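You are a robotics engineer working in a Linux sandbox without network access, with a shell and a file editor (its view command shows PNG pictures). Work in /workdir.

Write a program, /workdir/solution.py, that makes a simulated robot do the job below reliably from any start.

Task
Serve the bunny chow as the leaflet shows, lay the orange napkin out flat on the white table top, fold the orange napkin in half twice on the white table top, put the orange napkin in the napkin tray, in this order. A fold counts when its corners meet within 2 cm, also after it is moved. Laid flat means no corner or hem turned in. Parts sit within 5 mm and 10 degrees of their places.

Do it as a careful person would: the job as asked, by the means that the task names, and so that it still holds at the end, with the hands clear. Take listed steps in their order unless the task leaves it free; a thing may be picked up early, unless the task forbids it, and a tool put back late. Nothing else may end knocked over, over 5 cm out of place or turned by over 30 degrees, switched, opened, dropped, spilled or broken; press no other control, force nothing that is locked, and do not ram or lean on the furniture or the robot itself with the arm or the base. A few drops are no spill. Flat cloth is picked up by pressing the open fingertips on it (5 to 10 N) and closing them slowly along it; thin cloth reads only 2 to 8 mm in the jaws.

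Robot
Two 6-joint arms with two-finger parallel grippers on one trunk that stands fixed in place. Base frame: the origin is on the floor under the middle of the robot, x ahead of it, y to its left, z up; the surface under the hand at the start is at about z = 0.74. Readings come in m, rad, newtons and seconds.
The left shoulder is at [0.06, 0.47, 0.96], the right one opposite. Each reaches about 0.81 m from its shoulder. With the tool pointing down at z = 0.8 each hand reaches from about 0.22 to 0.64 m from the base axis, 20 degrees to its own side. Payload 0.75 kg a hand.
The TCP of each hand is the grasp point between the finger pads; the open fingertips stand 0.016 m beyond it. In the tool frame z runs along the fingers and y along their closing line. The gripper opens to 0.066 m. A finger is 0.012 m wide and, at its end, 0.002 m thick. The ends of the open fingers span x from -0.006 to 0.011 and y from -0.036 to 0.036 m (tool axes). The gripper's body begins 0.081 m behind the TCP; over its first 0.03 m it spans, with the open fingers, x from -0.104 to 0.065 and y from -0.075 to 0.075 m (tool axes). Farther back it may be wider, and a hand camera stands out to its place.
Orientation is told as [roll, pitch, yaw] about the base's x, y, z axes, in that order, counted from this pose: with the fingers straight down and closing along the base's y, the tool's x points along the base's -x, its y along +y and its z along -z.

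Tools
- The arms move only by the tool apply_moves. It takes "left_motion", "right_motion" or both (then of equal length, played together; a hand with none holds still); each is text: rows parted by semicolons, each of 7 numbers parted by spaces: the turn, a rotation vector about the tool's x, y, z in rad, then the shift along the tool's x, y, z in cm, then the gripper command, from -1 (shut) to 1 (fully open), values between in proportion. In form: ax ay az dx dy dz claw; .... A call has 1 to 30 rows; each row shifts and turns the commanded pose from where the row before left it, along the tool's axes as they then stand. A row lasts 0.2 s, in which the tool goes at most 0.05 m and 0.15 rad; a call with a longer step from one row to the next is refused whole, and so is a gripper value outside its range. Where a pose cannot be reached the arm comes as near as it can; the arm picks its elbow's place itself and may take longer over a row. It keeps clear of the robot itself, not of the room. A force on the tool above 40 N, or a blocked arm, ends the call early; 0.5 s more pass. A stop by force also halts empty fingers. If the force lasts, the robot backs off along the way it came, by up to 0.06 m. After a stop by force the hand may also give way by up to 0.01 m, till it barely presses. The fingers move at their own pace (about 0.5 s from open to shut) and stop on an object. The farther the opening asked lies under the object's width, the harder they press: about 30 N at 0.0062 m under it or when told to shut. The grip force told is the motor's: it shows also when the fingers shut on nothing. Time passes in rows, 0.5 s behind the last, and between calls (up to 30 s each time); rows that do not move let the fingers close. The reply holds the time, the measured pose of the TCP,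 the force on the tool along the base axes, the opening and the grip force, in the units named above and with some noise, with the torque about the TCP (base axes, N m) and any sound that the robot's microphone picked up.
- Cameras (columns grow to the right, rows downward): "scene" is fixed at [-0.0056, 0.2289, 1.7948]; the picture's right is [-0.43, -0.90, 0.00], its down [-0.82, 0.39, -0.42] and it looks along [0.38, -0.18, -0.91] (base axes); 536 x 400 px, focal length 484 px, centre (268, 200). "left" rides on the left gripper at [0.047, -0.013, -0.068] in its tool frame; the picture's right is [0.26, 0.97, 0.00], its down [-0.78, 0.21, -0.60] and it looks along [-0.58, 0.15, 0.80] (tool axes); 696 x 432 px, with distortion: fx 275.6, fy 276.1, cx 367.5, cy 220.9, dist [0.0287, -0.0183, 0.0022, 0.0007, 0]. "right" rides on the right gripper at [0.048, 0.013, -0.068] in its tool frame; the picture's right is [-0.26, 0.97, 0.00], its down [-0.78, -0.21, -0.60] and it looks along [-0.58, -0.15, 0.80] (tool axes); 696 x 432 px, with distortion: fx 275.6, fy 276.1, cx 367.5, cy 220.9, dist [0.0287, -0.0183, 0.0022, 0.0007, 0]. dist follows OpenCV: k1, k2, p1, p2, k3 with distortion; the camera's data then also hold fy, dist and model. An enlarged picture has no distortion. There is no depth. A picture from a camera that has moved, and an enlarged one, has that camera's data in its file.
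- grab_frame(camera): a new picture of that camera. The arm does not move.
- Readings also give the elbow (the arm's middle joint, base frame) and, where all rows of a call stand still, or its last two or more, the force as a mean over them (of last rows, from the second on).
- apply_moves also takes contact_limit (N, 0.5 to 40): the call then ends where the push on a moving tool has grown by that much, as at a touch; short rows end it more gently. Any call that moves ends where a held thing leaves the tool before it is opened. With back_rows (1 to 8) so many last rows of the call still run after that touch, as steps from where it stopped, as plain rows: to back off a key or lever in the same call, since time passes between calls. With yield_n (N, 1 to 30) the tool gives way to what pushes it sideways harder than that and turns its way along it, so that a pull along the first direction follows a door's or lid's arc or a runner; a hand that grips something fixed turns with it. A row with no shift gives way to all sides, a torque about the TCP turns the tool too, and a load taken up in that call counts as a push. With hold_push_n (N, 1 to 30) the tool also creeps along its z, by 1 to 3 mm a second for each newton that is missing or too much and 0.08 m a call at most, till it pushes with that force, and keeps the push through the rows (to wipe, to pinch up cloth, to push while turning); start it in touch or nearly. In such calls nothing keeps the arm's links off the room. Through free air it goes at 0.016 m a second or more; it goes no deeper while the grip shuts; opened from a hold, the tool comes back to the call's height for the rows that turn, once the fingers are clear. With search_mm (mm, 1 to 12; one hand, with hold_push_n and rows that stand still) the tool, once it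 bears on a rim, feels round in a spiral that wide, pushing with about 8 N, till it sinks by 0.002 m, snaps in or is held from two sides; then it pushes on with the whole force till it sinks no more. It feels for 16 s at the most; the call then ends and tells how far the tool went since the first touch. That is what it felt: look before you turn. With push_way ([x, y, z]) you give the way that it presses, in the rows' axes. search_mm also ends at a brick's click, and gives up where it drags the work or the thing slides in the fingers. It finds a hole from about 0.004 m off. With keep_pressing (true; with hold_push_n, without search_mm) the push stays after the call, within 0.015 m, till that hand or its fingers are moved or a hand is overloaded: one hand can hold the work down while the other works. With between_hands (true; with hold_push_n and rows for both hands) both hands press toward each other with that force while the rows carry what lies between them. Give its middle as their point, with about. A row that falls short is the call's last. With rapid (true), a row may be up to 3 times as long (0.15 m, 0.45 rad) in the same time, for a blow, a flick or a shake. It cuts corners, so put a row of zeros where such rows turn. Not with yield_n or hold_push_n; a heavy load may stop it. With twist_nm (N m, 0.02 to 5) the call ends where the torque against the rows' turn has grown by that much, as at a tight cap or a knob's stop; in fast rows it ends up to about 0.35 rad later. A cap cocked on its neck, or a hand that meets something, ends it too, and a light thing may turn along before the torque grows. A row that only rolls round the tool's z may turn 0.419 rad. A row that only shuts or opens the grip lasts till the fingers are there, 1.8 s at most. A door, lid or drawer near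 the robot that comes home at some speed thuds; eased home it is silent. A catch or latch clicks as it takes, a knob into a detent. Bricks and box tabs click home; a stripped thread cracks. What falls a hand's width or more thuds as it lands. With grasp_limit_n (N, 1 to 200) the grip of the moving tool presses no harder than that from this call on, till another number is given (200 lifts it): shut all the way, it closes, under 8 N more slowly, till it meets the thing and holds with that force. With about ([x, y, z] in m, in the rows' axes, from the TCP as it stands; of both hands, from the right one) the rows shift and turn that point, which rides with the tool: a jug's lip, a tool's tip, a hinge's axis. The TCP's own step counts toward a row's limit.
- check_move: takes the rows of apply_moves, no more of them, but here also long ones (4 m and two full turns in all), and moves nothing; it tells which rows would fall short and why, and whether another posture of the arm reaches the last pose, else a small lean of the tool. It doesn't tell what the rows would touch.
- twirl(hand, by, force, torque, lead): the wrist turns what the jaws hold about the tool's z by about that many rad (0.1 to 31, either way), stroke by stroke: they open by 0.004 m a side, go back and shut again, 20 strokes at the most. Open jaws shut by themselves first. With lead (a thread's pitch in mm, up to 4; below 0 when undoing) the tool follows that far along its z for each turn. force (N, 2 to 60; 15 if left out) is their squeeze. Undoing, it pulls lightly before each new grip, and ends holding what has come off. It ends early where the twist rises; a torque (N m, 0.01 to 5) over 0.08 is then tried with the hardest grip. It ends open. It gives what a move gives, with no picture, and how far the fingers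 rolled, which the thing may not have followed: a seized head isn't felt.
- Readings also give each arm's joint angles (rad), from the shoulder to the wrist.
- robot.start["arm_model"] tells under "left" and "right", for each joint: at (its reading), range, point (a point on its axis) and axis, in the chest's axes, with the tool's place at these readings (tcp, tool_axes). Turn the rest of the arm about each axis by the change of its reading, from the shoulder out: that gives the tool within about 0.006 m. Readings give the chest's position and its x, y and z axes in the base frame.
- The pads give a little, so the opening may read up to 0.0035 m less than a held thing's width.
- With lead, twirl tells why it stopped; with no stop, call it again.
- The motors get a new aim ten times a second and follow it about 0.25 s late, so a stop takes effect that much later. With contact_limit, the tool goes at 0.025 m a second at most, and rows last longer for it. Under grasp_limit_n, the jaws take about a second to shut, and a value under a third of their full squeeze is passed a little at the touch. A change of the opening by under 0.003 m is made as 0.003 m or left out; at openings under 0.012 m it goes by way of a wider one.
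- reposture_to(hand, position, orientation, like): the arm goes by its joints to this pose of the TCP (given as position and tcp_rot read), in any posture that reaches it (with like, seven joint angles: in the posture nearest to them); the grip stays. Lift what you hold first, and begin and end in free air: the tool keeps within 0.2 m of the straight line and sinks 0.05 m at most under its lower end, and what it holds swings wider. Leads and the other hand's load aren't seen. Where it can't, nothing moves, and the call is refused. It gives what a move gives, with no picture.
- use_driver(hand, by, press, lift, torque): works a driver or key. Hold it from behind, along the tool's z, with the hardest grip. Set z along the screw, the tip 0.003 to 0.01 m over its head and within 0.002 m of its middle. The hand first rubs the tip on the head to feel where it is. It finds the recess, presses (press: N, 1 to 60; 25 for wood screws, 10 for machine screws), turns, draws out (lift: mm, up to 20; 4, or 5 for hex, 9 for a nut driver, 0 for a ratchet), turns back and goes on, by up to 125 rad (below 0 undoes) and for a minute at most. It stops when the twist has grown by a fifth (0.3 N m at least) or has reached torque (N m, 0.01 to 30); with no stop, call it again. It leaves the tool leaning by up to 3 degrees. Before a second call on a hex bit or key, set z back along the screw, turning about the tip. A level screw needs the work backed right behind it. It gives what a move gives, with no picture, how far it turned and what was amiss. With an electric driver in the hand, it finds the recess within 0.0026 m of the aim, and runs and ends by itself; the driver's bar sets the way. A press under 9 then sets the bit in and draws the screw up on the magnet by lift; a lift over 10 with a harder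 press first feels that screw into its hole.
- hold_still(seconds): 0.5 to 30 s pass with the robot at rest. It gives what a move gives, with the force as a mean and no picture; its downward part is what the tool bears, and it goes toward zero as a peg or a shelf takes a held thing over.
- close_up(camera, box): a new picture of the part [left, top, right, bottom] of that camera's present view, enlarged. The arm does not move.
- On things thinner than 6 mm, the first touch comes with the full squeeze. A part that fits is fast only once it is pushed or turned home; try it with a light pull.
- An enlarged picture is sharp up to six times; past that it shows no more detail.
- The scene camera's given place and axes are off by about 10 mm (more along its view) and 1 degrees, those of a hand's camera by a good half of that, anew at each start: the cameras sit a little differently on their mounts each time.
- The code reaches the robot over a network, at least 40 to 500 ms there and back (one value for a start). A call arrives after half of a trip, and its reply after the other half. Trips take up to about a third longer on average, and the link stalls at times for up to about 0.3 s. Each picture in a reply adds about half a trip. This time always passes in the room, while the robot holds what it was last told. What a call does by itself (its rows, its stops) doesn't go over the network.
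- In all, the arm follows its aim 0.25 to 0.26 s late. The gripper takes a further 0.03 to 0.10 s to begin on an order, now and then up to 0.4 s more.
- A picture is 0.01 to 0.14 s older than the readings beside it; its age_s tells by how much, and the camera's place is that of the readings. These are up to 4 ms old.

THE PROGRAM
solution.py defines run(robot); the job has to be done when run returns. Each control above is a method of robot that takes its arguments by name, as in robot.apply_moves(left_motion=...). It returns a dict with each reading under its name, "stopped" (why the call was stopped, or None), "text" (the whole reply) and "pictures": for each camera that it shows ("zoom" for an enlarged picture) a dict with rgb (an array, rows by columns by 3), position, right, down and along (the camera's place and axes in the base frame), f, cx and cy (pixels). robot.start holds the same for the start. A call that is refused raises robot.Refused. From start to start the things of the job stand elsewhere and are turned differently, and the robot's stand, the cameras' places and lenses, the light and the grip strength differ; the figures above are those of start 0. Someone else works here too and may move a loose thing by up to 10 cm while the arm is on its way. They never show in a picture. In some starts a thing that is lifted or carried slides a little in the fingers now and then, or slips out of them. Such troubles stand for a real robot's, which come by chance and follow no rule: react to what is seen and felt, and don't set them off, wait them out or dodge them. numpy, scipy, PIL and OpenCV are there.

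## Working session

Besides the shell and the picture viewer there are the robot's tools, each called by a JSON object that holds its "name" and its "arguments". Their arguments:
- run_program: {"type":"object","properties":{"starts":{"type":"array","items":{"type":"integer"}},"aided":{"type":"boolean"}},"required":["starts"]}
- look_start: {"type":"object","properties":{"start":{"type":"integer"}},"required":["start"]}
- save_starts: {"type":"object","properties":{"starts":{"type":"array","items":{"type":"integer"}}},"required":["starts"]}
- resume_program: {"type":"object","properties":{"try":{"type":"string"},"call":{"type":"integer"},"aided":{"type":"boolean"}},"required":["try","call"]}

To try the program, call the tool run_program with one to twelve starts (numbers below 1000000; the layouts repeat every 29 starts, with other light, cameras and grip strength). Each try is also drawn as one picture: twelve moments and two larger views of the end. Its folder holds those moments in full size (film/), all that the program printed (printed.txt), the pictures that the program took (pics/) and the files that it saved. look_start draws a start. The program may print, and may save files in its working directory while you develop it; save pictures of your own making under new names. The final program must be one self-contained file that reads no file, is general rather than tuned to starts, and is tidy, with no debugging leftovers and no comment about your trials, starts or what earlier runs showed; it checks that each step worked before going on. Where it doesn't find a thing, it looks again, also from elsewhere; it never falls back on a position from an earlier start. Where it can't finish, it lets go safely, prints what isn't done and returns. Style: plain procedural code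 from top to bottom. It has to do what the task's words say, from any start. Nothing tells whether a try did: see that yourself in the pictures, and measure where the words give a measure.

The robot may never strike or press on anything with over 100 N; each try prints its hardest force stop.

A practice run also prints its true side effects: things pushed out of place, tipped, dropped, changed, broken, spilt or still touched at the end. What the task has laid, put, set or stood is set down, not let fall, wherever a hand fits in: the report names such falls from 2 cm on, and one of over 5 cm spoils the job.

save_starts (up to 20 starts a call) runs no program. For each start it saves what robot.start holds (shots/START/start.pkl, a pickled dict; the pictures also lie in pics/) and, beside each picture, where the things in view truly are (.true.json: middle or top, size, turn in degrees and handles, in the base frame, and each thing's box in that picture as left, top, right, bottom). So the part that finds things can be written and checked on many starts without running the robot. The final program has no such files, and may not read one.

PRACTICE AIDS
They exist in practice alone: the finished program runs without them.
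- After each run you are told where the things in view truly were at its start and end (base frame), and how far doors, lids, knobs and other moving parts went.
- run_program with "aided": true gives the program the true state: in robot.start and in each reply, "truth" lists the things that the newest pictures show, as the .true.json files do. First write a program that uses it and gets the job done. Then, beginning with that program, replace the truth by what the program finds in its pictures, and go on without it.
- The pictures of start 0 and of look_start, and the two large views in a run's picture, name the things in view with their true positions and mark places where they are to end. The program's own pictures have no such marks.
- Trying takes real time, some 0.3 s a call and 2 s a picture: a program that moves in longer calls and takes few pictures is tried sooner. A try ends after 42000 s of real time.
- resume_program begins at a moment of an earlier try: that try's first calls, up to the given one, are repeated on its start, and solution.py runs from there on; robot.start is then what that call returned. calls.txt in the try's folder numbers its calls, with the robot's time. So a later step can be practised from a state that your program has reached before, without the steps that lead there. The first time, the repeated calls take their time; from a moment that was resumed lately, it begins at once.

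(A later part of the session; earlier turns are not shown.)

```bash
cd /workdir; cat src/p8_fold.py src/p9_run.py
```

```text
# ---------------------------------------------------------------- folding

# The napkin is pinched along its middle and lifted, so that its halves hang together; then it is laid down, crease first.
# The way down: how far the fingertips have gone on, their height, and the hand's tilt.
LAYING = np.array([(0.0, 0.162, 0.15), (0.006, 0.148, 0.18), (0.045, 0.133, 0.25), (0.075, 0.108, 0.33),
                   (0.11, 0.075, 0.45), (0.15, 0.03, 0.6), (0.18, 0.012, 0.65)])
ENTERING = np.array([(-0.132, 0.03, 0.4), (-0.118, 0.065, 0.35), (-0.08, 0.08, 0.35), (0.0, 0.062, 0.45), (0.04, 0.042, 0.55), (0.062, 0.026, 0.6)])
LEAVING = np.array([(0.016, 0.02, -0.08), (0.018, 0.06, -0.35)])
TRAY_LEVEL = 0.011
# The woven stripes: their spacing, and how far the first two lie from the narrow and from the wide margin's hem.
STRIPE = 0.0339
MARGINS = (0.007, 0.016, 0.041, 0.05)
V = dict(cycles=1, force=7.0, lean2=0.17, tilt2=0.52, insets1=(0.018, 0.018), insets2=(0.012, 0.018), regrip=(0.034, 0.5, 0.008), seed=True, up=0.018)


def tipped(pose, forward, angle):
    """This pose, with the hand leaning over in this direction."""
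    angles = Rotation.from_matrix(spin(angle * np.r_[-forward[1], forward[0], 0.0]) @ attitude(pose) @ DOWN).as_euler("xyz")
    return np.r_[pose[:3], pose[3:] + wrap(angles - pose[3:])]


def route_of(grip, forward, steps):
    """The poses of a hand that goes from this grip through these steps of [ahead, height, tilt]."""
    return np.array([tipped(grip + np.r_[ahead * forward, height, 0, 0, 0], forward, tilt) for ahead, height, tilt in steps])


def route_cost(hand, route, skip=()):
    return awkwardness(hand, np.array(route), np.full(len(route), 0.024), ["heap", *skip]).sum()


def stripe_offsets(views):
    """How far the middle of the spread napkin lies from its middle stripe, ahead and to the left: it is towards the wider margin."""
    corners, offsets = spread_corners(views)[:, :2], []
    paleness = [np.where(view["free"], -view["hue"][..., 1], np.nan) for view in views]
    for sides in ([[0, 3], [1, 2]], [[0, 1], [3, 2]]):
        hems = np.linspace(corners[sides][:, 0], corners[sides][:, 1], 60)
        hems = JOB["cloth"][length(hems[..., None, :] - JOB["cloth"]).argmin(-1)]
        inward = unit(hems[:, ::-1] - hems)
        pale = [np.nanmean(from_above(views, paleness, at_height(hems + inset * inward, TABLE + 0.002)), 0) for inset in MARGINS]
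        wide = (pale[1] + pale[3] - pale[0] - pale[2]) @ [1, -1]
        print('   stripes', (pale[1] + pale[3] - pale[0] - pale[2]).round(2), end='')  #D
        offsets.append(np.sign(wide) * (MARGINS[1] - MARGINS[0]) / 2)
    return offsets


def middle_of_side(hand, side, offset):
    """Look at a side of the napkin, given as [x, y, direction], with this hand's own camera.  Gives it anew,
    at the hem beside the cloth's middle, and the length of cloth that a ridge has already taken up there."""
    view = look(hand)
    along, inward = np.arange(-0.095, 0.0955, 0.001), np.arange(-0.025, 0.065, 0.001)
    points = at_height(laid(combinations(along, -SIDE[hand] * inward), side), TABLE + 0.002).reshape(len(along), -1, 3)
    like, flanks = from_above([view], [likeness(view, "cloth")], points), np.abs(np.abs(along) - 0.03) < 0.012
    if np.isnan(like[flanks]).all(0).any():
        return np.r_[side[:3], 0.0]
    hem = inward[0] + 0.001 * (1 - np.nanmean(like[flanks], 0)).sum()
    paleness = np.where(like > 0.5, from_above([view], [-view["hue"][..., 1]], points), np.nan)[:, (inward > hem + 0.006) & (inward < hem + 0.036)]
    paleness = ndimage.gaussian_filter1d(np.nan_to_num(paleness - np.nanmean(paleness)).mean(1), 2.0)
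    guesses = combinations(np.arange(-0.02, 0.0205, 0.001), np.arange(0.0, 0.032, 0.002))
    stripes = guesses[:, :1] - offset + STRIPE * np.arange(-2, 3) - guesses[:, 1:] / 2 * np.sign(np.arange(-2, 3))
    scores = np.interp(stripes, along, paleness) @ [0.5, 1, 0.7, 1, 0.5] - 10 * np.abs(guesses[:, 0])
    ahead, taken = guesses[scores.argmax()]
    print('   middle', hand, 'ahead %.0f taken %.0f hem %.0f score %.2f' % (ahead * 1e3, taken * 1e3, hem * 1e3, scores.max())); sidemap(view, points, stripes[scores.argmax()], hem)  #D
    return np.r_[laid([ahead, -SIDE[hand] * hem], side), side[2], taken]


def lay_down(routes, forward):
    """Draw the hanging napkin down along these routes, let go of its crease and slip the fingers off it."""
    glide({hand: route[:2] for hand, route in routes.items()}, pace=0.015)
    stack('   hang'); snap('hang', at=np.mean([where(h)[:3] for h in routes], 0) - [0, 0, .07], rad=.2)  #D
    glide({hand: route[2:-3] for hand, route in routes.items()}, pace=0.015)
    glide({hand: route[-3:] for hand, route in routes.items()}, pace=0.012)
    stack('   low %s %s' % ([round((where(h)[2] - TABLE) * 1e3) for h in routes], [gap(h) for h in routes]))  #D
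    set_opening(routes, 0.02, 2)
    glide({hand: route_of(route[-1], forward, LEAVING) for hand, route in routes.items()}, pace=0.012)
    for hand in routes:
        renew_aim(hand)
    stack('   off')  #D
    JOB["cloth"] = np.mean([route[-1, :2] for route in routes.values()], 0) - 0.055 * forward + circle(0.1)


def ridge_pose(hand, point, yaw, layers):
    """A hand, leaning outward, with its fingers closing along this direction.  Over the narrow strip its long side is turned outward."""
    facing, lean = (1, -0.15) if layers == 1 else (-1, V['lean2'])
    return unwound(hand, [*point, TABLE, 0.0, lean, yaw - facing * SIDE[hand] * np.pi / 2])


def ridge_grips(sides, layers):
    """The poses in which the hands pinch a ridge that runs between the middles of these sides."""
    yaw, insets = heading(sides["left"][:2] - sides["right"][:2]) - np.pi / 2, V['insets%d' % layers]
    return {hand: ridge_pose(hand, laid([0.0, -SIDE[hand] * inset], sides[hand]), yaw, layers) for hand, inset in zip(HANDS, insets)}


def pinch(grips, spans):
    """Gather so much cloth into a ridge at these grips, ease off the table and shut the fingers.  True if all hands hold it."""
    gather(grips, spans, 0.014)
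    creep({hand: raised(where(hand), 0.002) for hand in grips})
    return shut(grips)


def take_sheet(sides):
    """Pinch the spread napkin at the middles of these sides.  Gives the grips, and whether they hold."""
    sides = {hand: middle_of_side(hand, sides[hand], JOB["offsets"][0]) for hand in HANDS}
    grips = ridge_grips(sides, 1)
    return grips, pinch(grips, {hand: max(0.044 - sides[hand][3], 0.022) for hand in HANDS})


def take_strip(sides):
    """Pinch the once folded napkin at the middles of these sides.  Gives the grips, and whether they hold.
    The lower layer only follows into a ridge that has already begun, so the crease is taken and lifted first."""
    sides = {hand: middle_of_side(hand, sides[hand], JOB["offsets"][1]) for hand in HANDS}
    crease = ridge_grips(sides, 2)["left"]
    if not pinch({"left": crease}, {"left": max(0.043 - sides["left"][3], 0.022)}):
        return {"left": crease}, False
    ends('left')  #D
    if V['up']: creep({"left": crease + np.r_[0.003 * unit(sides["right"][:2] - crease[:2]), V['up'], 0, 0, 0]})
    ends('left up %.0f' % ((where('left')[2] - TABLE) * 1e3))  #D
    hem = ridge_grips(sides, 2)["right"]
    if V['seed']:
        gather({"right": hem}, {"right": OPENING}, OPENING - 0.009)
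        ends('seeded')  #D
        glide({"right": raised(backed(hem, 0.06), 0.025)}, pace=0.015)
        renew_aim("right")
        set_opening(["right"], OPENING)
    sides["right"] = middle_of_side("right", sides["right"], JOB["offsets"][1])
    hem = ridge_grips(sides, 2)["right"]
    return {"left": crease, "right": hem}, pinch({"right": hem}, {"right": max(0.042 - sides["right"][3], 0.022)})


def reach_of_ends(hand, yaw):
    """How far behind and ahead of this hand the ends of the napkin lie on the table."""
    view, place = look(hand), np.r_[where(hand)[:2], yaw]
    along, outward = np.arange(0.06, 0.16, 0.001), np.arange(-0.03, 0.012, 0.002)
    points = at_height(laid(combinations(np.r_[-along, along], SIDE[hand] * outward), place), TABLE + 0.002).reshape(2 * len(along), -1, 3)
    like = np.nan_to_num(from_above([view], [likeness(view, "cloth")], points)).reshape(2, len(along), -1)
    return np.percentile(((like > 0.5) * along[:, None]).max(1), 80, axis=1)


def lifts_evenly(grips):
    """Lift the pinched napkin a little.  True if all its layers are drawn in alike from both ends."""
    starts = {hand: np.r_[where(hand)[:2], grips[hand][2:]] for hand in HANDS}
    for height in (0.035, 0.045):
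        creep({hand: raised(starts[hand], height) for hand in HANDS}, pace=0.012)
    yaw = heading(starts["left"][:2] - starts["right"][:2]) - np.pi / 2
    JOB['tag'] = 'lifted'  #D
    reaches = np.array([reach_of_ends(hand, yaw) for hand in HANDS])
    JOB['tag'] = None; return judge(reaches, yaw)  #D
    return holds(HANDS) and np.ptp(reaches) < 0.016


def fold(corners, layers):
    """Both hands take the middles of the napkin's sides, lift it, and lay it down towards the robot.
    False if it did not come up evenly; it is then set down again."""
    sides = {hand: np.r_[(near + far) / 2, heading(far - near)] for hand, (near, far) in zip(HANDS, corners[[[1, 0], [2, 3]], :2])}
    stack('FOLD %d' % layers, -way(sides['left'][2]))  #D
    hover(ridge_grips(sides, layers))
    ends('start')  #D
    grips, held = take_sheet(sides) if layers == 1 else take_strip(sides)
    ends('pinched')  #D
    if not held or not lifts_evenly(grips):
        smooth_down(grips)
        return False
    span, routes = hands_span() + 0.002, {}
    hang = np.array([np.clip(JOB["spot"][0] + 0.15, 0.515, 0.53), np.clip(corners[:, 1].mean(), -0.02, JOB["spot"][1])])
    steps = LAYING * [1, 1, 1 if layers == 1 else V['tilt2']]
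    for hand in HANDS:
        over = ridge_pose(hand, hang + [0.0, SIDE[hand] * span / 2], 0.0, layers)
        routes[hand] = np.vstack([raised(np.r_[where(hand)[:2], grips[hand][2:]], steps[0, 1]), route_of(over, way(np.pi), steps)])
    print('   cost', [round(route_cost(h, [grips[h], *routes[h]])) for h in routes], *[g.round(2) for g in grips.values()])  #D
    lay_down(routes, way(np.pi))
    return True


def smooth_strip():
    """Draw the once folded napkin straight.  Gives its corners once it is seen to lie flat, else None."""
    for pulls in range(6):
        views = see_napkin()
        if views is None or not 0.3 < cloth_share() < 0.6:
            return None
        corners = spread_corners(views)
        stack('STRIP share %.3f %s %s' % (cloth_share(), corners[:, 3].round(2), (side_lengths(corners) * 1e3).round())); topmap('strip', views, cloth_box()[:2], marks=corners[:, :2])  #D
        if side_lengths(corners)[2] > 0.286 - 0.002 * pulls:
            return corners
        tighten(corners, 0.328, pulls % 2)
    return None


def turn_strip():
    """Turn the once folded napkin a quarter round on the table, its crease to the left, with a fingertip of each hand."""
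    start, end = cloth_box(), np.r_[JOB["spot"][0], min(JOB["spot"][1], 0.0), -np.pi / 2]
    places = np.linspace(start, end, 7)
    slide([{hand: cloth_pose(hand, laid([0.0, SIDE[hand] * 0.12], place), 0.0, place[2] + np.pi / 2)[0] for hand in HANDS} for place in places])
    JOB["cloth"] = end[:2] + circle(0.1)


def lies_in_layers(layers):
    """Look at the napkin.  Gives its corners if it lies as a clean rectangle of so many layers, else None."""
    views = see_napkin()
    if views is None:
        return None
    corners = spread_corners(views)
    excess = side_lengths(corners) - NAPKIN / np.repeat([min(layers, 2), max(layers / 2, 1)], 2)
    nap('L%d share %.3f %s %s' % (layers, cloth_share(), corners[:, 3].round(2), (excess * 1e3).round())); topmap('L%d' % layers, views, cloth_box()[:2], marks=corners[:, :2])  #D
    return corners if excess.min() > -0.03 and excess.max() < 0.016 and 0.88 < layers * cloth_share() < 1.08 else None


def carry_route(crease, across):
    """The grip on the middle of a crease, given as [x, y, the way out], and the route from there into the tray."""
    opening, tilt, inset = V['regrip']
    grip = unwound("left", [*laid([-inset, 0.0], crease), TABLE, 0.0, 0.0, crease[2] + across])
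    entry = crease[2] + wrap(PLACE["tray"][2] - crease[2], np.pi / 2)
    route = route_of(np.r_[PLACE["tray"][:2], grip[2:5], grip[5] + entry - crease[2]], way(entry), ENTERING)
    route[:2, :2] += np.outer([1.0, 0.7], grip[:2] - route[0, :2])
    return np.vstack([raised(tipped(grip, way(crease[2]), tilt), opening / 2 * np.sin(tilt)), route])


def plan_entry(start):
    """Where the napkin that lies here is to lie beside the tray, and how the hand is turned against its crease."""
    plans = []
    for entry, across in combinations(PLACE["tray"][2] + np.arange(4) * np.pi / 2, [-np.pi / 2, np.pi / 2]):
        place = np.r_[PLACE["tray"][:2] - 0.235 * way(entry), start[2] + wrap(entry - start[2])]
        route = carry_route(np.r_[laid([0.074, 0.0], place), entry], across)
        cost = route_cost("left", route, ["tray"]) + 100 * (np.abs(route[:, 5] - bearing("left", route)).max() > 2.8)
        cost += 100 * (laid(rounded(0.074, 0.074, 0.0), place)[:, 0].min() < JOB["edge"] + 0.01) + 100 * (np.sin(entry) < 0.25)
        plans.append((cost + 20 * length(place[:2] - start[:2]), place, across))
    print('   carry costs', [round(p[0]) for p in plans], PLACE['tray'])  #D
    return min(plans, key=lambda plan: plan[0])[1:]


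def slide_folded(start, end):
    """Under the left hand's open fingertips, turn the folded napkin and slide it to this place."""
    turned = np.r_[start[:2] - max(own_frame(end, start[:2])[0], 0.0) * way(end[2]), end[2]]
    places = np.vstack([np.linspace(start, turned, 5), np.linspace(turned, end, int(length(end[:2] - turned[:2]) / 0.04) + 2)[1:]])
    plans = []
    for twist, aside in combinations(np.arange(4) * np.pi / 2, [0.0, -0.025]):
        poses = [cloth_pose("left", laid([-0.005, aside], place), 0.004, place[2] + twist, OPENING) for place in places]
        wound = np.abs(np.diff([pose[5] for pose, _ in poses])).max() > 1.5
        plans.append((sum(cost for _, cost in poses) + 1000 * wound - 40 * aside, [{"left": pose} for pose, _ in poses]))
    print('   slide costs', [round(p[0]) for p in plans], start, end)  #D
    slide(min(plans, key=lambda plan: plan[0])[1], OPENING)
    JOB["cloth"] = end[:2] + circle(0.07)


def see_crease(facing):
    """Look at the folded napkin.  Gives the middle of the edge that faces about this way as [x, y, the way out], or None."""
    views = see_napkin()
    if views is None:
        return None
    box = cloth_box()
    box[2] = facing + wrap(box[2] - facing, np.pi / 2)
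    ahead, aside = own_frame(box, JOB["cloth"]).T
    middle = (aside[ahead > 0.03].min() + aside[ahead > 0.03].max()) / 2
    rel('BESIDE'); topmap('beside', views, box[:2], .16)  #D
    return np.r_[laid([ahead[np.abs(aside - middle) < 0.02].max(), middle], box), box[2]]


def see_in_tray():
    """Look into the tray.  Gives the outline of the napkin there, or None."""
    views = [look_at("left", PLACE["tray"][:2] + [ahead, 0.0], 0.33) for ahead in (0.02, -0.06)]
    measure(views[1], "tray", 0.0)
    points = at_height(grid(PLACE["tray"][:2] - 0.18, PLACE["tray"][:2] + 0.18, 0.002), TABLE + TRAY_LEVEL)
    JOB["cloth"] = largest_piece(np.nan_to_num(from_above(views, [likeness(view, "cloth on wood") for view in views], points)) > 0.5, points)
    topmap('tray', views, PLACE['tray'], .16, marks=[] if JOB['cloth'] is None else JOB['cloth'][::15]); rel('TRAY')  #D
    return JOB["cloth"]


def square_in_tray():
    """Slide the napkin under two fingertips until it lies within the tray's rim.  True once it is seen to."""
    for tries_left in (3, 2, 1, 0):
        if see_in_tray() is None:
            return False
        box, reach = cloth_box(), np.abs(own_frame(PLACE["tray"], JOB["cloth"])).max()
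        print('   in tray', own_frame(PLACE['tray'], box[:2]).round(3), np.degrees(wrap(PLACE["tray"][2] - box[2], np.pi / 2)).round(), reach.round(3))  #D
        if reach < 0.092 or not tries_left:
            return reach < 0.1
        start = np.r_[at_height(box, TABLE + TRAY_LEVEL), 0.0, 0.0, 0.0]
        end = np.r_[at_height(PLACE["tray"], TABLE + TRAY_LEVEL), 0.0, 0.0, wrap(PLACE["tray"][2] - box[2], np.pi / 2)]
        slide([{"left": pose} for pose in np.linspace(start, end, 3)], OPENING)


def put_in_tray():
    """Slide the folded napkin to the tray's side, take it by its last crease and draw it in over the rim."""
    hand, start = "left", cloth_box() + [0.0, 0.0, np.pi]
    measure(look_at(hand, PLACE["tray"], 0.3), "tray", 0.14)
    place, across = plan_entry(start)
    for _ in range(4):
        if length(start[:2] - place[:2]) > 0.02 or abs(wrap(start[2] - place[2])) > 0.25:
            slide_folded(start, place)
        crease = see_crease(place[2])
        if crease is None:
            return False
        start = np.r_[laid([-0.074, 0.0], crease), crease[2]]
        print('   beside', ((start - place) * 1e3).round()); checkpoint('beside')  #D
        if length(start[:2] - place[:2]) > 0.02:
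            continue
        grip, *route = carry_route(crease, across)
        hover({hand: grip})
        glide({hand: raised(grip, 0.04)}, pace=0.015, opening=V['regrip'][0])
        lower({hand: grip}, [0.022, 0.01, 0.003])
        press([hand], 3.0, 0.006)
        stack('   astride'); snap('astride', 'left')  #D
        if shut([hand]):
            stack('   gripped'); snap('gripped', 'left')  #D
            lay_down({hand: np.array(route)}, way(place[2]))
            return square_in_tray()
        lift_off([hand])
    return False


# ---------------------------------------------------------------- the job

NAPKIN_STEPS = ("napkin laid flat", "first fold", "second fold", "napkin in the tray")


def serve_all():
    """Look over the table and put the parts on the board in the leaflet's order.  True if all sit there."""
    views = survey(0.0) or survey(0.03) or survey(-0.04)
    if not views:
        return False
    find_things(views[:6])
    JOB["home"] = PLACE["board"].copy()
    if not all(name in PLACE or look_for(name) for name in SEATS):
        return False
    draw_out_board()
    for name in SEATS:
        JOB['tag'] = name  #D
        if not serve(name):
            return False
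        JOB["done"].append(name)
    checkpoint('served')  #D
    return True


def fold_once():
    """Spread the napkin and fold it in half.  True once it is seen to lie so."""
    for _ in range(4):
        corners = lay_flat()
        if corners is None:
            return False
        JOB["done"].append("napkin laid flat")
        JOB['Q'] = corners; checkpoint('flat')  #D
        if fold(corners, 1):
            return lies_in_layers(2) is not None
    return False


def fold_again():
    """Fold the once folded napkin in half.  True once it is seen to lie so."""
    turn_strip()
    for _ in range(6):
        corners = smooth_strip()
        if corners is None:
            return False
        JOB['Q'] = corners; checkpoint('turned')  #D
        if fold(corners, 2):
            return lies_in_layers(4) is not None
    return False


def fold_twice():
    JOB["done"] = list(SEATS)
    if not fold_once():
        return False
    JOB["done"].append("first fold")
    return fold_again()


def do_napkin():
    JOB["spot"] = napkin_spot()
    print('NAPKIN spot', JOB['spot'], JOB['edge'], PLACE.get('leaflet'), PLACE['tray'])  #D
    make_room()
    checkpoint('room')  #D
    if any(fold_twice() for _ in range(V['cycles'])):
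        JOB["done"].append("second fold")
        checkpoint('f2')  #D
        if put_in_tray():
            JOB["done"].append("napkin in the tray")
        checkpoint('tray')  #D
    if slide_board(JOB["home"]):
        JOB["done"].append("board back in its place")


def run(robot):
    begin(robot)
    for hand in HANDS:
        renew_aim(hand)
    if serve_all():
        do_napkin()
    for hand in HANDS:
        park(hand)
    missing = [step for step in (*SEATS, *NAPKIN_STEPS, "board back in its place") if step not in JOB["done"]]
    if missing:
        print("Not done:", ", ".join(missing))
```

```bash
cd /workdir; sed -n 60,200p src/p2_sight.py
```

```text
    colour = np.median(pixels[pixels[:, 2] >= np.percentile(pixels[:, 2], 75)], 0)
    return colour if cast is None else cast / cast[1] * colour[1]


def make_view(hand, picture):
    """A hand camera's picture, freed of distortion and measured against the table's colour.
    'tone' holds brightness, redness and yellowness as differences, 'hue' as log ratios."""
    focal = np.array([picture["f"], picture.get("fy", picture["f"])], float)
    centre = np.array([picture["cx"], picture["cy"]], float)
    matrix = np.array([[focal[0], 0, centre[0]], [0, focal[1], centre[1]], [0, 0, 1]])
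    dist = np.array(picture.get("dist", np.zeros(5)), float)
    rgb = cv2.undistort(picture["rgb"], matrix, dist)
    inside = (cv2.undistort(np.full(rgb.shape[:2], 255, np.uint8), matrix, dist) == 255).astype(np.uint8)
    white = table_colour(rgb, ARM[hand]["white"])
    level = (cv2.GaussianBlur(rgb.astype(np.float32), (0, 0), 0.7) / white).astype(np.float32)
    mix = np.array([[0, 1, 0], [1, -1, 0], [0, 1, -1]], np.float32)
    offset, mounted = ARM[hand]["mount"]
    axes = camera_axes(picture) @ mounted.T
    return place_view(dict(hand=hand, rgb=rgb, inside=inside, focal=focal, centre=centre, gap=gap(hand), white=white,
                           tone=cv2.transform(level, mix), hue=cv2.transform(np.log(level + 0.045), mix),
                           joints=inverse(hand, picture["position"] - axes @ offset, axes)))


def look(hand):
    """A picture taken once the hand has come to rest."""
    tcp, axes = read_tool(hand, JOB["reply"])
    last = tcp + axes @ ARM[hand]["mount"][0]
    for _ in range(4):
        picture = JOB["robot"].grab_frame(camera=hand)["pictures"][hand]
        moved, last = length(last - picture["position"]), np.array(picture["position"])
        if moved < 0.0007:
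            break
    return make_view(hand, picture)


def shown(view, points):
    """The share of these points that lie in the free part of the picture."""
    return float(sample(view["free"].astype(np.float32), project(view, points)[None], 0.0).mean())


def between(value, low, high, soft):
    return np.clip(np.minimum(value - low, high - value) / soft + 0.5, 0, 1)


def likeness(view, stuff):
    """From 0 to 1: how much each pixel looks like this stuff; NaN where the fingers are."""
    light, red, yellow = np.moveaxis(view["hue"], -1, 0)
    if stuff == "table":
        like = between(np.hypot(red, yellow), -1, 0.055, 0.04) * between(light, -0.9, 9, 0.3)
    elif stuff == "dark wood":
        like = between(red, 0.07, 0.36, 0.06) * between(yellow - red, -0.25, 0.03, 0.06) * between(light, -9, -0.35, 0.2)
    elif stuff == "pale wood":
        like = between(red, 0.09, 0.29, 0.05) * between(yellow - red, 0.07, 0.33, 0.06) * between(light, -1.1, 9, 0.2)
    elif stuff == "bread":
        glaring = view["rgb"][..., 0] > 246
        like = between(red, np.where(glaring, -9, 0.012), 0.1, 0.025) * between(yellow, 0.075, 0.25, 0.04) * between(light, -0.7, 9, 0.2)
    elif stuff == "orange":
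        like = between(red, 0.28, 9, 0.1) * between(yellow, 0.3, 9, 0.1) * between(light, -1.3, 9, 0.2)
    elif stuff == "cloth":
        near = cv2.dilate(((red > 0.33) & (yellow > 0.2) & (light > -1.9)).astype(np.uint8), np.ones((15, 15), np.uint8))
        like = near * between(red, 0.12, 9, 0.1) * between(yellow, 0.06, 9, 0.04)
    elif stuff == "cloth on wood":
        like = cv2.morphologyEx(between(red, 0.39, 9, 0.08), cv2.MORPH_CLOSE, np.ones((17, 17), np.uint8))
    elif stuff == "chutney":
        like = between(red, 0.15, 9, 0.1) * between(red - yellow, 0.1, 9, 0.1) * between(light, -9, -0.9, 0.3)
    else:
        like = between(red, -0.09, 0.0, 0.016) * between(yellow, 0.04, 0.2, 0.03) * between(light, -0.7, 9, 0.2)
    return np.where(view["free"], like, np.nan).astype(np.float32)


def grid(low, high, step):
    """Points of a level grid: rows run along x, columns along y."""
    return np.stack(np.meshgrid(*(np.arange(a, b, step) for a, b in zip(low, high)), indexing="ij"), -1)


def from_above(views, images, points):
    """The mean of what the pictures show at these points; NaN where none shows them."""
    total = weight = 0.0
    for view, image in zip(views, images):
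        seen = sample(image, project(view, points))
        steep = (unit(view["eye"] - points)[..., 2] ** 4) * ~np.isnan(seen) * ~behind_leaflet(view["eye"], points)
        total, weight = total + np.nan_to_num(seen) * steep, weight + steep
    return np.where(weight > 0.02, total / np.maximum(weight, 1e-9), np.nan).astype(np.float32)


# ---------------------------------------------------------------- the things' shapes

def rounded(half_x, half_y, radius, centre=(0.0, 0.0)):
    """A rectangle with round corners, anticlockwise; a circle where all three sizes agree."""
    angles = (np.arange(4)[:, None] + np.linspace(0, 1, 11)) * np.pi / 2
    corners = np.array([[1, 1], [-1, 1], [-1, -1], [1, -1]]) * [half_x - radius, half_y - radius]
    points = (corners[:, None] + radius * way(angles)).reshape(-1, 2) + centre
    return points[length(points - np.roll(points, 1, 0)) > 1e-6]


def circle(radius, centre=(0.0, 0.0)):
    return rounded(radius, radius, radius, centre)


def edge_points(loop, contrast, step):
    """Rows of [point, direction, contrast] along a closed anticlockwise loop in space.
    The contrast weighs how brightness, redness and yellowness differ inside from outside; NaN is any way."""
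    ends = np.vstack([loop, loop[:1]])
    run = np.r_[0, np.cumsum(length(np.diff(ends, axis=0)))]
    along = np.arange(step / 2, run[-1], step)
    piece = np.searchsorted(run, along) - 1
    direction = unit(ends[piece + 1] - ends[piece])
    points = ends[piece] + direction * (along - run[piece])[:, None]
    return np.c_[points, direction, np.tile(contrast, (len(along), 1))]


def as_seen(eye, points, z=0.0):
    """Where these points appear on the level z."""
    return eye[:2] + (points[:, :2] - eye[:2]) * ((eye[2] - z) / np.maximum(eye[2] - points[:, 2:3], 1e-3))


def silhouette(eye, *rings):
    """The outline of the convex body spanned by these (loop, height) rings."""
    points = np.vstack([at_height(loop, z) for loop, z in rings])
    return points[cv2.convexHull(as_seen(eye, points).astype(np.float32), returnPoints=False)[:, 0]]


def depth_in(loop, points):
    """How far these level points lie inside a loop; below 0 outside."""
    loop = (np.asarray(loop)[:, :2] * 1000).astype(np.float32)
    return np.array([cv2.pointPolygonTest(loop, (1000.0 * x, 1000.0 * y), True) for x, y in points]) / 1000


BOARD_TOP = 0.016
SPOON_SLOT = np.array([(-0.0177, -0.063), (0.0515, -0.063), (0.0515, -0.0726), (0.097, -0.0726),
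                       (0.097, -0.0394), (0.0515, -0.0394), (0.0515, -0.049), (-0.0177, -0.049)])
# The leaflet's steps in their order: each part's place on the board and the height of its underside.
SEATS = {"loaf": (-0.064, 0.0, 0.009), "plug": (-0.064, 0.0, 0.06), "chutney": (0.076, 0.05, 0.009),
         "carrot": (0.012, 0.05, 0.009), "raita": (0.044, -0.004, 0.009), "spoon": (0.0397, -0.056, 0.009)}
DISHES = ("chutney", "carrot", "raita")
# Half length, half width, corner radius and height.
SIZE = {"board": (0.112, 0.083, 0.01, BOARD_TOP), "tray": (0.1025, 0.1025, 0.012, 0.028),
        "loaf": (0.029, 0.038, 0.004, 0.06), "plug": (0.02, 0.028, 0.005, 0.024),
        "spoon": (0.0555, 0.015, 0.012, 0.012), "heap": (0.07, 0.07, 0.07, 0.06),
        **{dish: (0.0222, 0.0222, 0.0222, 0.032) for dish in DISHES}}
FOOTPRINT = {name: rounded(*size[:3]) for name, size in SIZE.items()}
```

```bash
cd /workdir; cat src/p3_survey.py src/p4_room.py src/p6_board.py
```

```text
# ---------------------------------------------------------------- calibration

FAULT_SPREAD = np.r_[0.02, 0.012, 0.012, 0.05, 0.04, 0.06, 0.008, 0.008, 0.008, [0.012] * 3, [0.01] * 3]
LOOSE = np.array([0.03, 0.03, 0.02, 0.1, 0.1, 0.15])


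def finger_edges():
    rows = []
    for sign in (-1, 1):
        end, near, far = (finger_points(OPENING, sign, back) for back in (0.0, 0.03, 0.045))
        for a, b, count in ((near[0], end[0], 14), (end[1], end[2], 7), (end[2], far[2], 14)):
            points = a + np.linspace(0.15, 0.85, count)[:, None] * (b - a)
            rows.append(np.c_[points, np.tile(np.r_[sign * unit(b - a), -4, 0, 0], (count, 1))])
    return np.vstack(rows)


def sighting(view, name, fit, floor):
    """A fit, kept as the shape's pose in the camera's frame with a matrix that weighs errors in it."""
    spread = np.linalg.inv(fit["information"] + np.diag(1 / LOOSE ** 2)) + np.diag(np.square(floor))
    return dict(hand=view["hand"], joints=view["joints"], name=name, weigh=np.linalg.inv(np.linalg.cholesky(spread)),
                origin=view["axes"].T @ (fit["origin"] - view["eye"]), axes=view["axes"].T @ fit["axes"])


def sight_fingers(hand, views):
    """Find the open fingers, which stay dark in all pictures; they show where the camera truly sits."""
    tone = np.zeros_like(views[0]["tone"])
    tone[..., 0] = np.minimum(np.max([view["tone"][..., 0] for view in views], 0), 0.7)
    view = dict(views[0], tone=tone, eye=ARM[hand]["mount"][0], axes=ARM[hand]["mount"][1])
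    edges, shifts = finger_edges(), np.arange(-0.03, 0.0301, 0.002)
    shifts = np.stack(np.meshgrid(shifts, shifts, shifts), -1).reshape(-1, 1, 3)
    pixels = project(view, edges[:, :3] + shifts)
    across = 4 * unit(project(view, edges[:, :3] + 0.001 * edges[:, 3:6] + shifts) - pixels)[..., ::-1] * [-1, 1]
    light = cv2.GaussianBlur(tone[..., 0], (0, 0), 2.5)
    score = (sample(light, pixels + across, 0.3) - sample(light, pixels - across, 0.3)).mean(1)
    fit = fit_shape(view, lambda eye: edges, shifts[score.argmax(), 0], np.eye(3), [0.01] * 3 + [0.012] * 3,
                    free=view["inside"] > 0)
    return [sighting(view, "fingers", fit, [0.0001] * 3 + [0.004, 0.004, 0.002])] if fit["share"] > 0.7 else []


def calibrate(sightings):
    """Find both arms' faults, with the places of the board and the tray, from all sightings.
    Gives each sighting's remaining error."""
    names = sorted({s["name"] for s in sightings} - {"fingers"})

    def errors(x):
        rows = []
        for s in sightings:
            fault = x[:15] if s["hand"] == "left" else x[15:30]
            if s["name"] == "fingers":
                tool = origin, axes = np.zeros(3), np.eye(3)
            else:
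                tool = true_tool(s["hand"], s["joints"], fault)
                origin, axes = lying_at(x[30:].reshape(-1, 3)[names.index(s["name"])])
            eye, camera = camera_at(s["hand"], *tool, fault)
            rows.append(s["weigh"] @ np.r_[axes.T @ (eye + camera @ s["origin"] - origin), spin_of(axes.T @ camera @ s["axes"])])
        return np.array(rows)

    def cost(x):
        rows = errors(x)
        return np.r_[(rows / (1 + (rows ** 2).sum(1, keepdims=True) / 25) ** 0.25).ravel(), x[:30] / np.tile(FAULT_SPREAD, 2)]

    start = np.concatenate([ARM[hand]["fault"] for hand in HANDS] + [PLACE[name] for name in names])
    x = least_squares(cost, start, x_scale=0.01, max_nfev=20, ftol=1e-4).x
    for hand, fault in zip(HANDS, (x[:15], x[15:30])):
        aimed = joints_for(hand, ARM[hand]["goal"])
        ARM[hand]["fault"] = fault
        tcp, axes = true_tool(hand, aimed, fault)
        ARM[hand]["goal"] = make_pose(hand, tcp + axes @ TIP, axes)
    PLACE.update(zip(names, x[30:].reshape(-1, 3)))
    return length(errors(x))


def sight_things(view):
    """Measure the board and the tray in one picture, near where they are thought to lie."""
    found = []
    for name, period, floor in (("board", np.pi, [0.0003] * 3 + [0.002] * 3), ("tray", np.pi / 2, [0.001] * 3 + [0.006] * 3)):
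        if shown(view, outline(name)) > 0.45 and length(view["eye"][:2] - PLACE[name][:2]) < 0.33:
            guess, _ = spot([view], name, PLACE[name][:2] - 0.04, PLACE[name][:2] + 0.04)
            guess[2] = PLACE[name][2] + wrap(guess[2] - PLACE[name][2], period)
            fits = [fit_thing(view, name, *lying_at(place), LOOSE, reaches=(16, 10, 6, 3, 2, 2)) for place in (PLACE[name], guess)]
            fit = max(fits, key=lambda fit: fit["met"])
            if fit["met"] > (110 if name == "board" else 80) and fit["share"] > 0.55:
                found.append(sighting(view, name, fit, floor))
    return found


def aim_camera(hand, target, distance, angles):
    """Poses with these angles that show the target in the free part of the hand's picture."""
    poses = np.c_[np.zeros((len(angles), 3)), angles]
    axes = attitude(poses)
    offset, mounted = camera_at(hand, np.zeros(3), np.eye(3), ARM[hand]["fault"])
    ray = mounted @ unit(np.array([0.0, -0.42, 1.0]))
    poses[:, :3] = target - axes @ (offset + distance * ray - TIP)
    return poses


def calibration_poses(hand, name, count):
    """Poses as unlike each other as may be, all of which show this thing."""
    target = at_height(PLACE[name], TABLE)
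    angles = np.stack(np.meshgrid([-0.35, 0, 0.35], np.arange(-0.7, 0.6, 0.2),
                                  bearing(hand, target) + np.arange(-1.8, 1.9, 0.45)), -1).reshape(-1, 3)
    poses = np.vstack([aim_camera(hand, target, distance, angles) for distance in (0.26, 0.33)])
    poses = poses[reachable(hand, poses) & (poses[:, 2] > 0.9) & (poses[:, 0] > 0.22) & (poses[:, 0] < 0.44)]
    joints = joints_for(hand, poses) * [2, 2, 2, 1, 1, 0.6]
    chosen = [int(np.abs(poses[:, 3:5]).sum(1).argmin())] if len(poses) else []
    while 0 < len(chosen) < min(count, len(poses)):
        chosen.append(int(length(joints[:, None] - joints[chosen]).min(1).argmax()))
    return list(poses[chosen][np.argsort(poses[chosen, 5])])


def overview_poses(hand, shift):
    side = SIDE[hand]
    return [np.array([x, side * y + shift, z, 0.0, pitch, -0.26 * side])
            for x, y, z, pitch in ((0.28, 0.3, 1.06, 0.15), (0.39, 0.22, 1.06, 0.05), (0.46, 0.32, 1.06, -0.15))]


def overview(hands, shift):
    """Pictures of the whole table from high up."""
    views = []
    for step in range(3):
        glide({hand: overview_poses(hand, shift * SIDE[hand])[step] for hand in hands}, opening=OPENING)
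        views += [look(hand) for hand in hands]
    return views


def find_board_and_tray(views):
    """Find both roughly, and which way round the board lies."""
    for name in ("board", "tray"):
        PLACE[name], score = spot(views, name, (0.15, -0.7), (0.65, 0.8))
        if score < 0.25:
            return False
    PLACE["board"] = max((PLACE["board"] + [0, 0, half] for half in (0, np.pi)), key=lambda place: sum(
        fit_thing(view, "board", *lying_at(place), LOOSE, reaches=(10, 6, 3, 2))["met"] for view in views))
    return True


def survey(shift):
    """Look over the table and calibrate both arms on the fingers, the board and the tray.
    Gives the pictures taken, or none if they do not agree."""
    views = overview(HANDS, shift)
    for hand in HANDS:
        ARM[hand]["white"] = np.median([view["white"] for view in views if view["hand"] == hand], 0)
    sightings = [s for hand in HANDS for s in sight_fingers(hand, [view for view in views if view["hand"] == hand])]
    if sightings:
        calibrate(sightings)
    if not find_board_and_tray([place_view(view) for view in views]):
        return []
    sightings += [s for view in views for s in sight_things(view)]
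    for plan in ({"right": ("board", 6), "left": ("tray", 4)}, {"left": ("board", 4)}):
        if sightings:
            calibrate(sightings)
        poses = {hand: calibration_poses(hand, *plan[hand]) if hand in plan else [rest_pose(hand)] for hand in HANDS}
        for step in range(max(len(p) for p in poses.values())):
            glide({hand: poses[hand][step] for hand in HANDS if step < len(poses[hand])})
            for hand in plan:
                if step < len(poses[hand]):
                    views.append(look(hand))
                    sightings += sight_things(views[-1])
    sound = [s for s, error in zip(sightings, calibrate(sightings)) if error < 9] if sightings else []
    if len(sound) < 0.7 * len(sightings) or any(sum(s["hand"] == hand for s in sound) < 5 for hand in HANDS):
        return []
    calibrate(sound)
    return [place_view(view) for view in views]


# ---------------------------------------------------------------- keeping clear

# The hand's body as boxes of (x from, x to, half y, back from, back to), counted from the fingertips.
HAND_BOXES = ((-0.04, 0.028, 0.078, 0.088, 0.122), (0.028, 0.062, 0.024, 0.085, 0.11),
              (-0.12, -0.04, 0.027, 0.11, 0.155), (-0.043, 0.025, 0.04, 0.13, 0.21))
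DECK_FRONT, DECK_TOP = 0.165, 0.89


def hand_points(opening):
    """Points on the hand's surface in the tool's axes, the fingers' ends left out."""
    points = [(x, sign * (opening / 2 + y), -back) for back in (0.008, 0.018, 0.03, 0.045, 0.06, 0.075)
              for x in (-0.005 - 0.4 * back, 0.0, 0.005 + 0.26 * back)
              for y in (0.09 * back, 0.002 + min(0.42 * back, 0.028)) for sign in (-1, 1)]
    for low, high, half, *backs in HAND_BOXES:
        points += [(x, y, -back) for x in np.linspace(low, high, 3) for y in np.linspace(-half, half, 2 + int(half / 0.015))
                   for back in backs]
    return np.array(points)


def clearance(poses, points, skip=()):
    """For each pose, how near these points of the hand come to anything."""
    points = poses[..., None, :3] + points @ np.swapaxes(attitude(poses), -1, -2)
    gaps = [points[..., 2] - TABLE + 0.012, np.maximum(points[..., 0] - DECK_FRONT + 0.01, points[..., 2] - DECK_TOP)]
    gaps += [np.maximum(*distance_to(name, points)) for name in PLACE if name in SIZE and name not in skip]
    if "leaflet" in PLACE:
        aside = np.abs(own_frame(PLACE["leaflet"], points)[..., 1]) - LEAFLET_HALF
        gaps.append(np.max([0.9 * before_leaflet(points), aside, points[..., 2] - TABLE - LEAFLET_HEIGHT], 0) - 0.004)
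    return np.min(gaps, 0).min(-1)


def unwound(hand, poses):
    """These poses, with each yaw on the turn that the wrist can take."""
    poses, outward = np.array(poses, float), bearing(hand, poses)
    poses[..., 5] = outward + wrap(poses[..., 5] - outward)
    return poses


def strain(hand, poses):
    """0 where the arm is at ease, rising to 1 near its limits and to 100 beyond them."""
    q = joints_for(hand, poses)
    room = np.minimum(q - JOINT_LOW, JOINT_HIGH - q).min(-1)
    return np.where(reachable(hand, poses), np.maximum(np.clip(1 - room / 0.2, 0, 1), np.clip(2 - q[..., 2] / 0.4, 0, 1)), 100.0)


def backed(poses, by):
    """These poses, drawn back along the fingers."""
    poses = np.array(poses, float)
    poses[..., :3] -= by * attitude(poses)[..., 2]
    return poses


def combinations(*choices):
    return np.stack(np.meshgrid(*choices, indexing="ij"), -1).reshape(-1, len(choices))


def travel(hand, goal, opening=None, load=None, skip=(), pace=0.03):
    """Go to a pose over whatever lies between; load holds points of what the hand carries."""
    start = ARM[hand]["goal"]
    points = np.vstack([hand_points(OPENING if load is None else gap(hand)), [[0, 0, 0]] if load is None else load])
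    best = (-1.0, None)
    for height, pull in combinations(max(start[2], goal[2]) + np.arange(0, 0.15, 0.015), [0.0, 0.1]):
        first, last = np.r_[start[:2], height, start[3:]], np.r_[goal[:2], height, goal[3:]]
        middle = (first + last) / 2
        middle[0] = max(middle[0] - pull, min(middle[0], 0.32))
        room = clearance(np.vstack([np.linspace(first, middle, 12)[1:], np.linspace(middle, last, 12)[:-1]]), points, skip).min()
        if room > best[0] + 0.003:
            best = (room, [first, middle, last, goal] if pull else [first, last, goal])
        if room > 0.028:
            break
    return glide({hand: best[1]}, pace, opening)


def park(hand):
    if length(ARM[hand]["goal"] - rest_pose(hand)) > 0.01:
        travel(hand, rest_pose(hand))


def view_pose(hand, target, distance, yaw=None):
    """A clear pose from which the hand's camera looks down on this point as steeply as it can."""
    target = at_height(target, TABLE)
    yaw = bearing(hand, target) / 2 if yaw is None else yaw
    angles = combinations([-0.3, 0.0, 0.3], np.arange(-0.7, 0.55, 0.1), yaw + np.arange(-1.2, 1.3, 0.3))
    poses = unwound(hand, aim_camera(hand, target, distance, angles))
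    eyes, _ = camera_at(hand, poses[:, :3], attitude(poses), ARM[hand]["fault"])
    cost = (length(unit(eyes - target)[:, :2]) * 3 + np.abs(angles[:, 0]) + np.abs(angles[:, 2] - yaw) * 0.4 + strain(hand, poses)
            + 50 * (clearance(poses, hand_points(OPENING)) < 0.035) + 50 * (poses[:, 2] < TABLE + 0.09))
    return poses[cost.argmin()]


def nearer_hand(point):
    return "left" if point[1] > 0.05 else "right"


def look_at(hand, target, distance, **carrying):
    park(other(hand))
    travel(hand, view_pose(hand, target, distance), **(carrying or {"opening": OPENING}))
    return look(hand)


# ---------------------------------------------------------------- touching down

def push_felt(hand):
    return JOB["reply"][hand + "_wrist_force"][2] - ARM[hand]["idle"]


def lower(poses, heights):
    """Come down to these poses through these heights, noting at the first what force is felt in free air."""
    for step, height in enumerate(heights):
        creep({hand: raised(pose, height) for hand, pose in poses.items()}, pace=0.012)
        if not step:
            for hand in poses:
                ARM[hand]["idle"] = JOB["reply"][hand + "_wrist_force"][2]


def press(hands, force, deepest=0.004):
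    """Lean the shoulders on until the hands push down with this force, or have sunk that far below their goals."""
    for _ in range(8):
        weak = [hand for hand in hands if push_felt(hand) < force - 1 and where(hand)[2] > ARM[hand]["goal"][2] - deepest]
        if not weak:
            return
        for hand in weak:
            ARM[hand]["lead"][1] += np.clip((force - push_felt(hand)) / 700, 0.002, 0.012)
        play({hand: [np.r_[ARM[hand]["goal"], ARM[hand]["opening"]]] * 2 for hand in weak})


# ---------------------------------------------------------------- making room for the napkin

NAPKIN = 0.298


def napkin_spot():
    """The middle of the place where the napkin is to be spread: before the leaflet, beside the tray."""
    farthest = PLACE["leaflet"][0] if "leaflet" in PLACE else JOB["edge"] + 0.41
    x = min(max(JOB["edge"] + 0.185, 0.42), farthest - 0.185)
    return np.array([max(x, 0.365), min(0.03, outline("tray")[:, 1].min() - 0.19)])


def see_board():
    """Measure the board, looking farther around where it has been moved."""
    hand = nearer_hand(PLACE["board"])
    for distance, reach in ((0.3, 0.04), (0.36, 0.14)):
        view = look_at(hand, PLACE["board"], distance)
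        if measure(view, "board", 0.0) or measure(view, "board", reach):
            return True
    return False


def push_poses(hand, sign):
    """Leaning poses with both fingertips at the side of the board from which it is pushed to the left (1) or right (-1)."""
    yaw = PLACE["board"][2]
    push = sign * np.pi / 2 + wrap(yaw - sign * np.pi / 2, np.pi / 2)
    touch = PLACE["board"][:2] - SIZE["board"][int(abs(np.cos(push - yaw)) < 0.7)] * way(push)
    return unwound(hand, [[*touch, TABLE + 0.007, 0.0, -lean * np.cos(flip), push + flip]
                          for lean in np.arange(0.2, 1.05, 0.1) for flip in (0.0, np.pi)])


def slide_board(target):
    """Push the board, with what is on it, sideways to this point.  True once it is seen there."""
    for _ in range(8):
        if not see_board():
            return False
        ahead, aside = np.clip(target[:2] - PLACE["board"][:2], -0.06, 0.06)
        print('   slide', PLACE['board'], target)  #D
        if abs(aside) < 0.012:
            return True
        sign, plans = np.sign(aside), []
        before = np.array([0, -0.014 * sign, 0, 0, 0, 0])
        after = np.array([np.clip(ahead, -0.2 * abs(aside), 0.2 * abs(aside)), aside, 0, 0, 0, 0])
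        for hand in HANDS:
            poses = push_poses(hand, sign)
            cost = (awkwardness(hand, poses, np.full(len(poses), OPENING), ["board", "heap"]) + np.abs(poses[:, 4])
                    + strain(hand, poses + before) + strain(hand, poses + after))
            plans.append((cost.min(), hand, cost.argmin()))
        cost, hand, choice = min(plans)
        if cost > 100:
            return False
        planned = push_poses(hand, sign)[choice]
        print('   push', hand, planned, cost)  #D
        park(other(hand))
        travel(hand, raised(planned + before, 0.06), OPENING)
        measure(look(hand), "board", 0.14)
        pose = push_poses(hand, sign)[choice]
        if length(pose[:2] - planned[:2]) < 0.015:
            lower({hand: pose + before}, [0.03, 0.012, 0.0])
            creep({hand: pose + after}, pace=0.005)
            creep({hand: raised(pose + after + before, 0.008)})
            glide({hand: raised(pose + after + before, 0.07)}, pace=0.012, fine=True)
            renew_aim(hand)
            settle("board", PLACE["board"] + after[:3])
    return False


def make_room():
    """Push the board to the right until the napkin has room beside it."""
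    excess = outline("board")[:, 1].max() - (JOB["spot"][1] - 0.195)
    return excess < 0.012 or slide_board(PLACE["board"][:2] - [0, excess])
```

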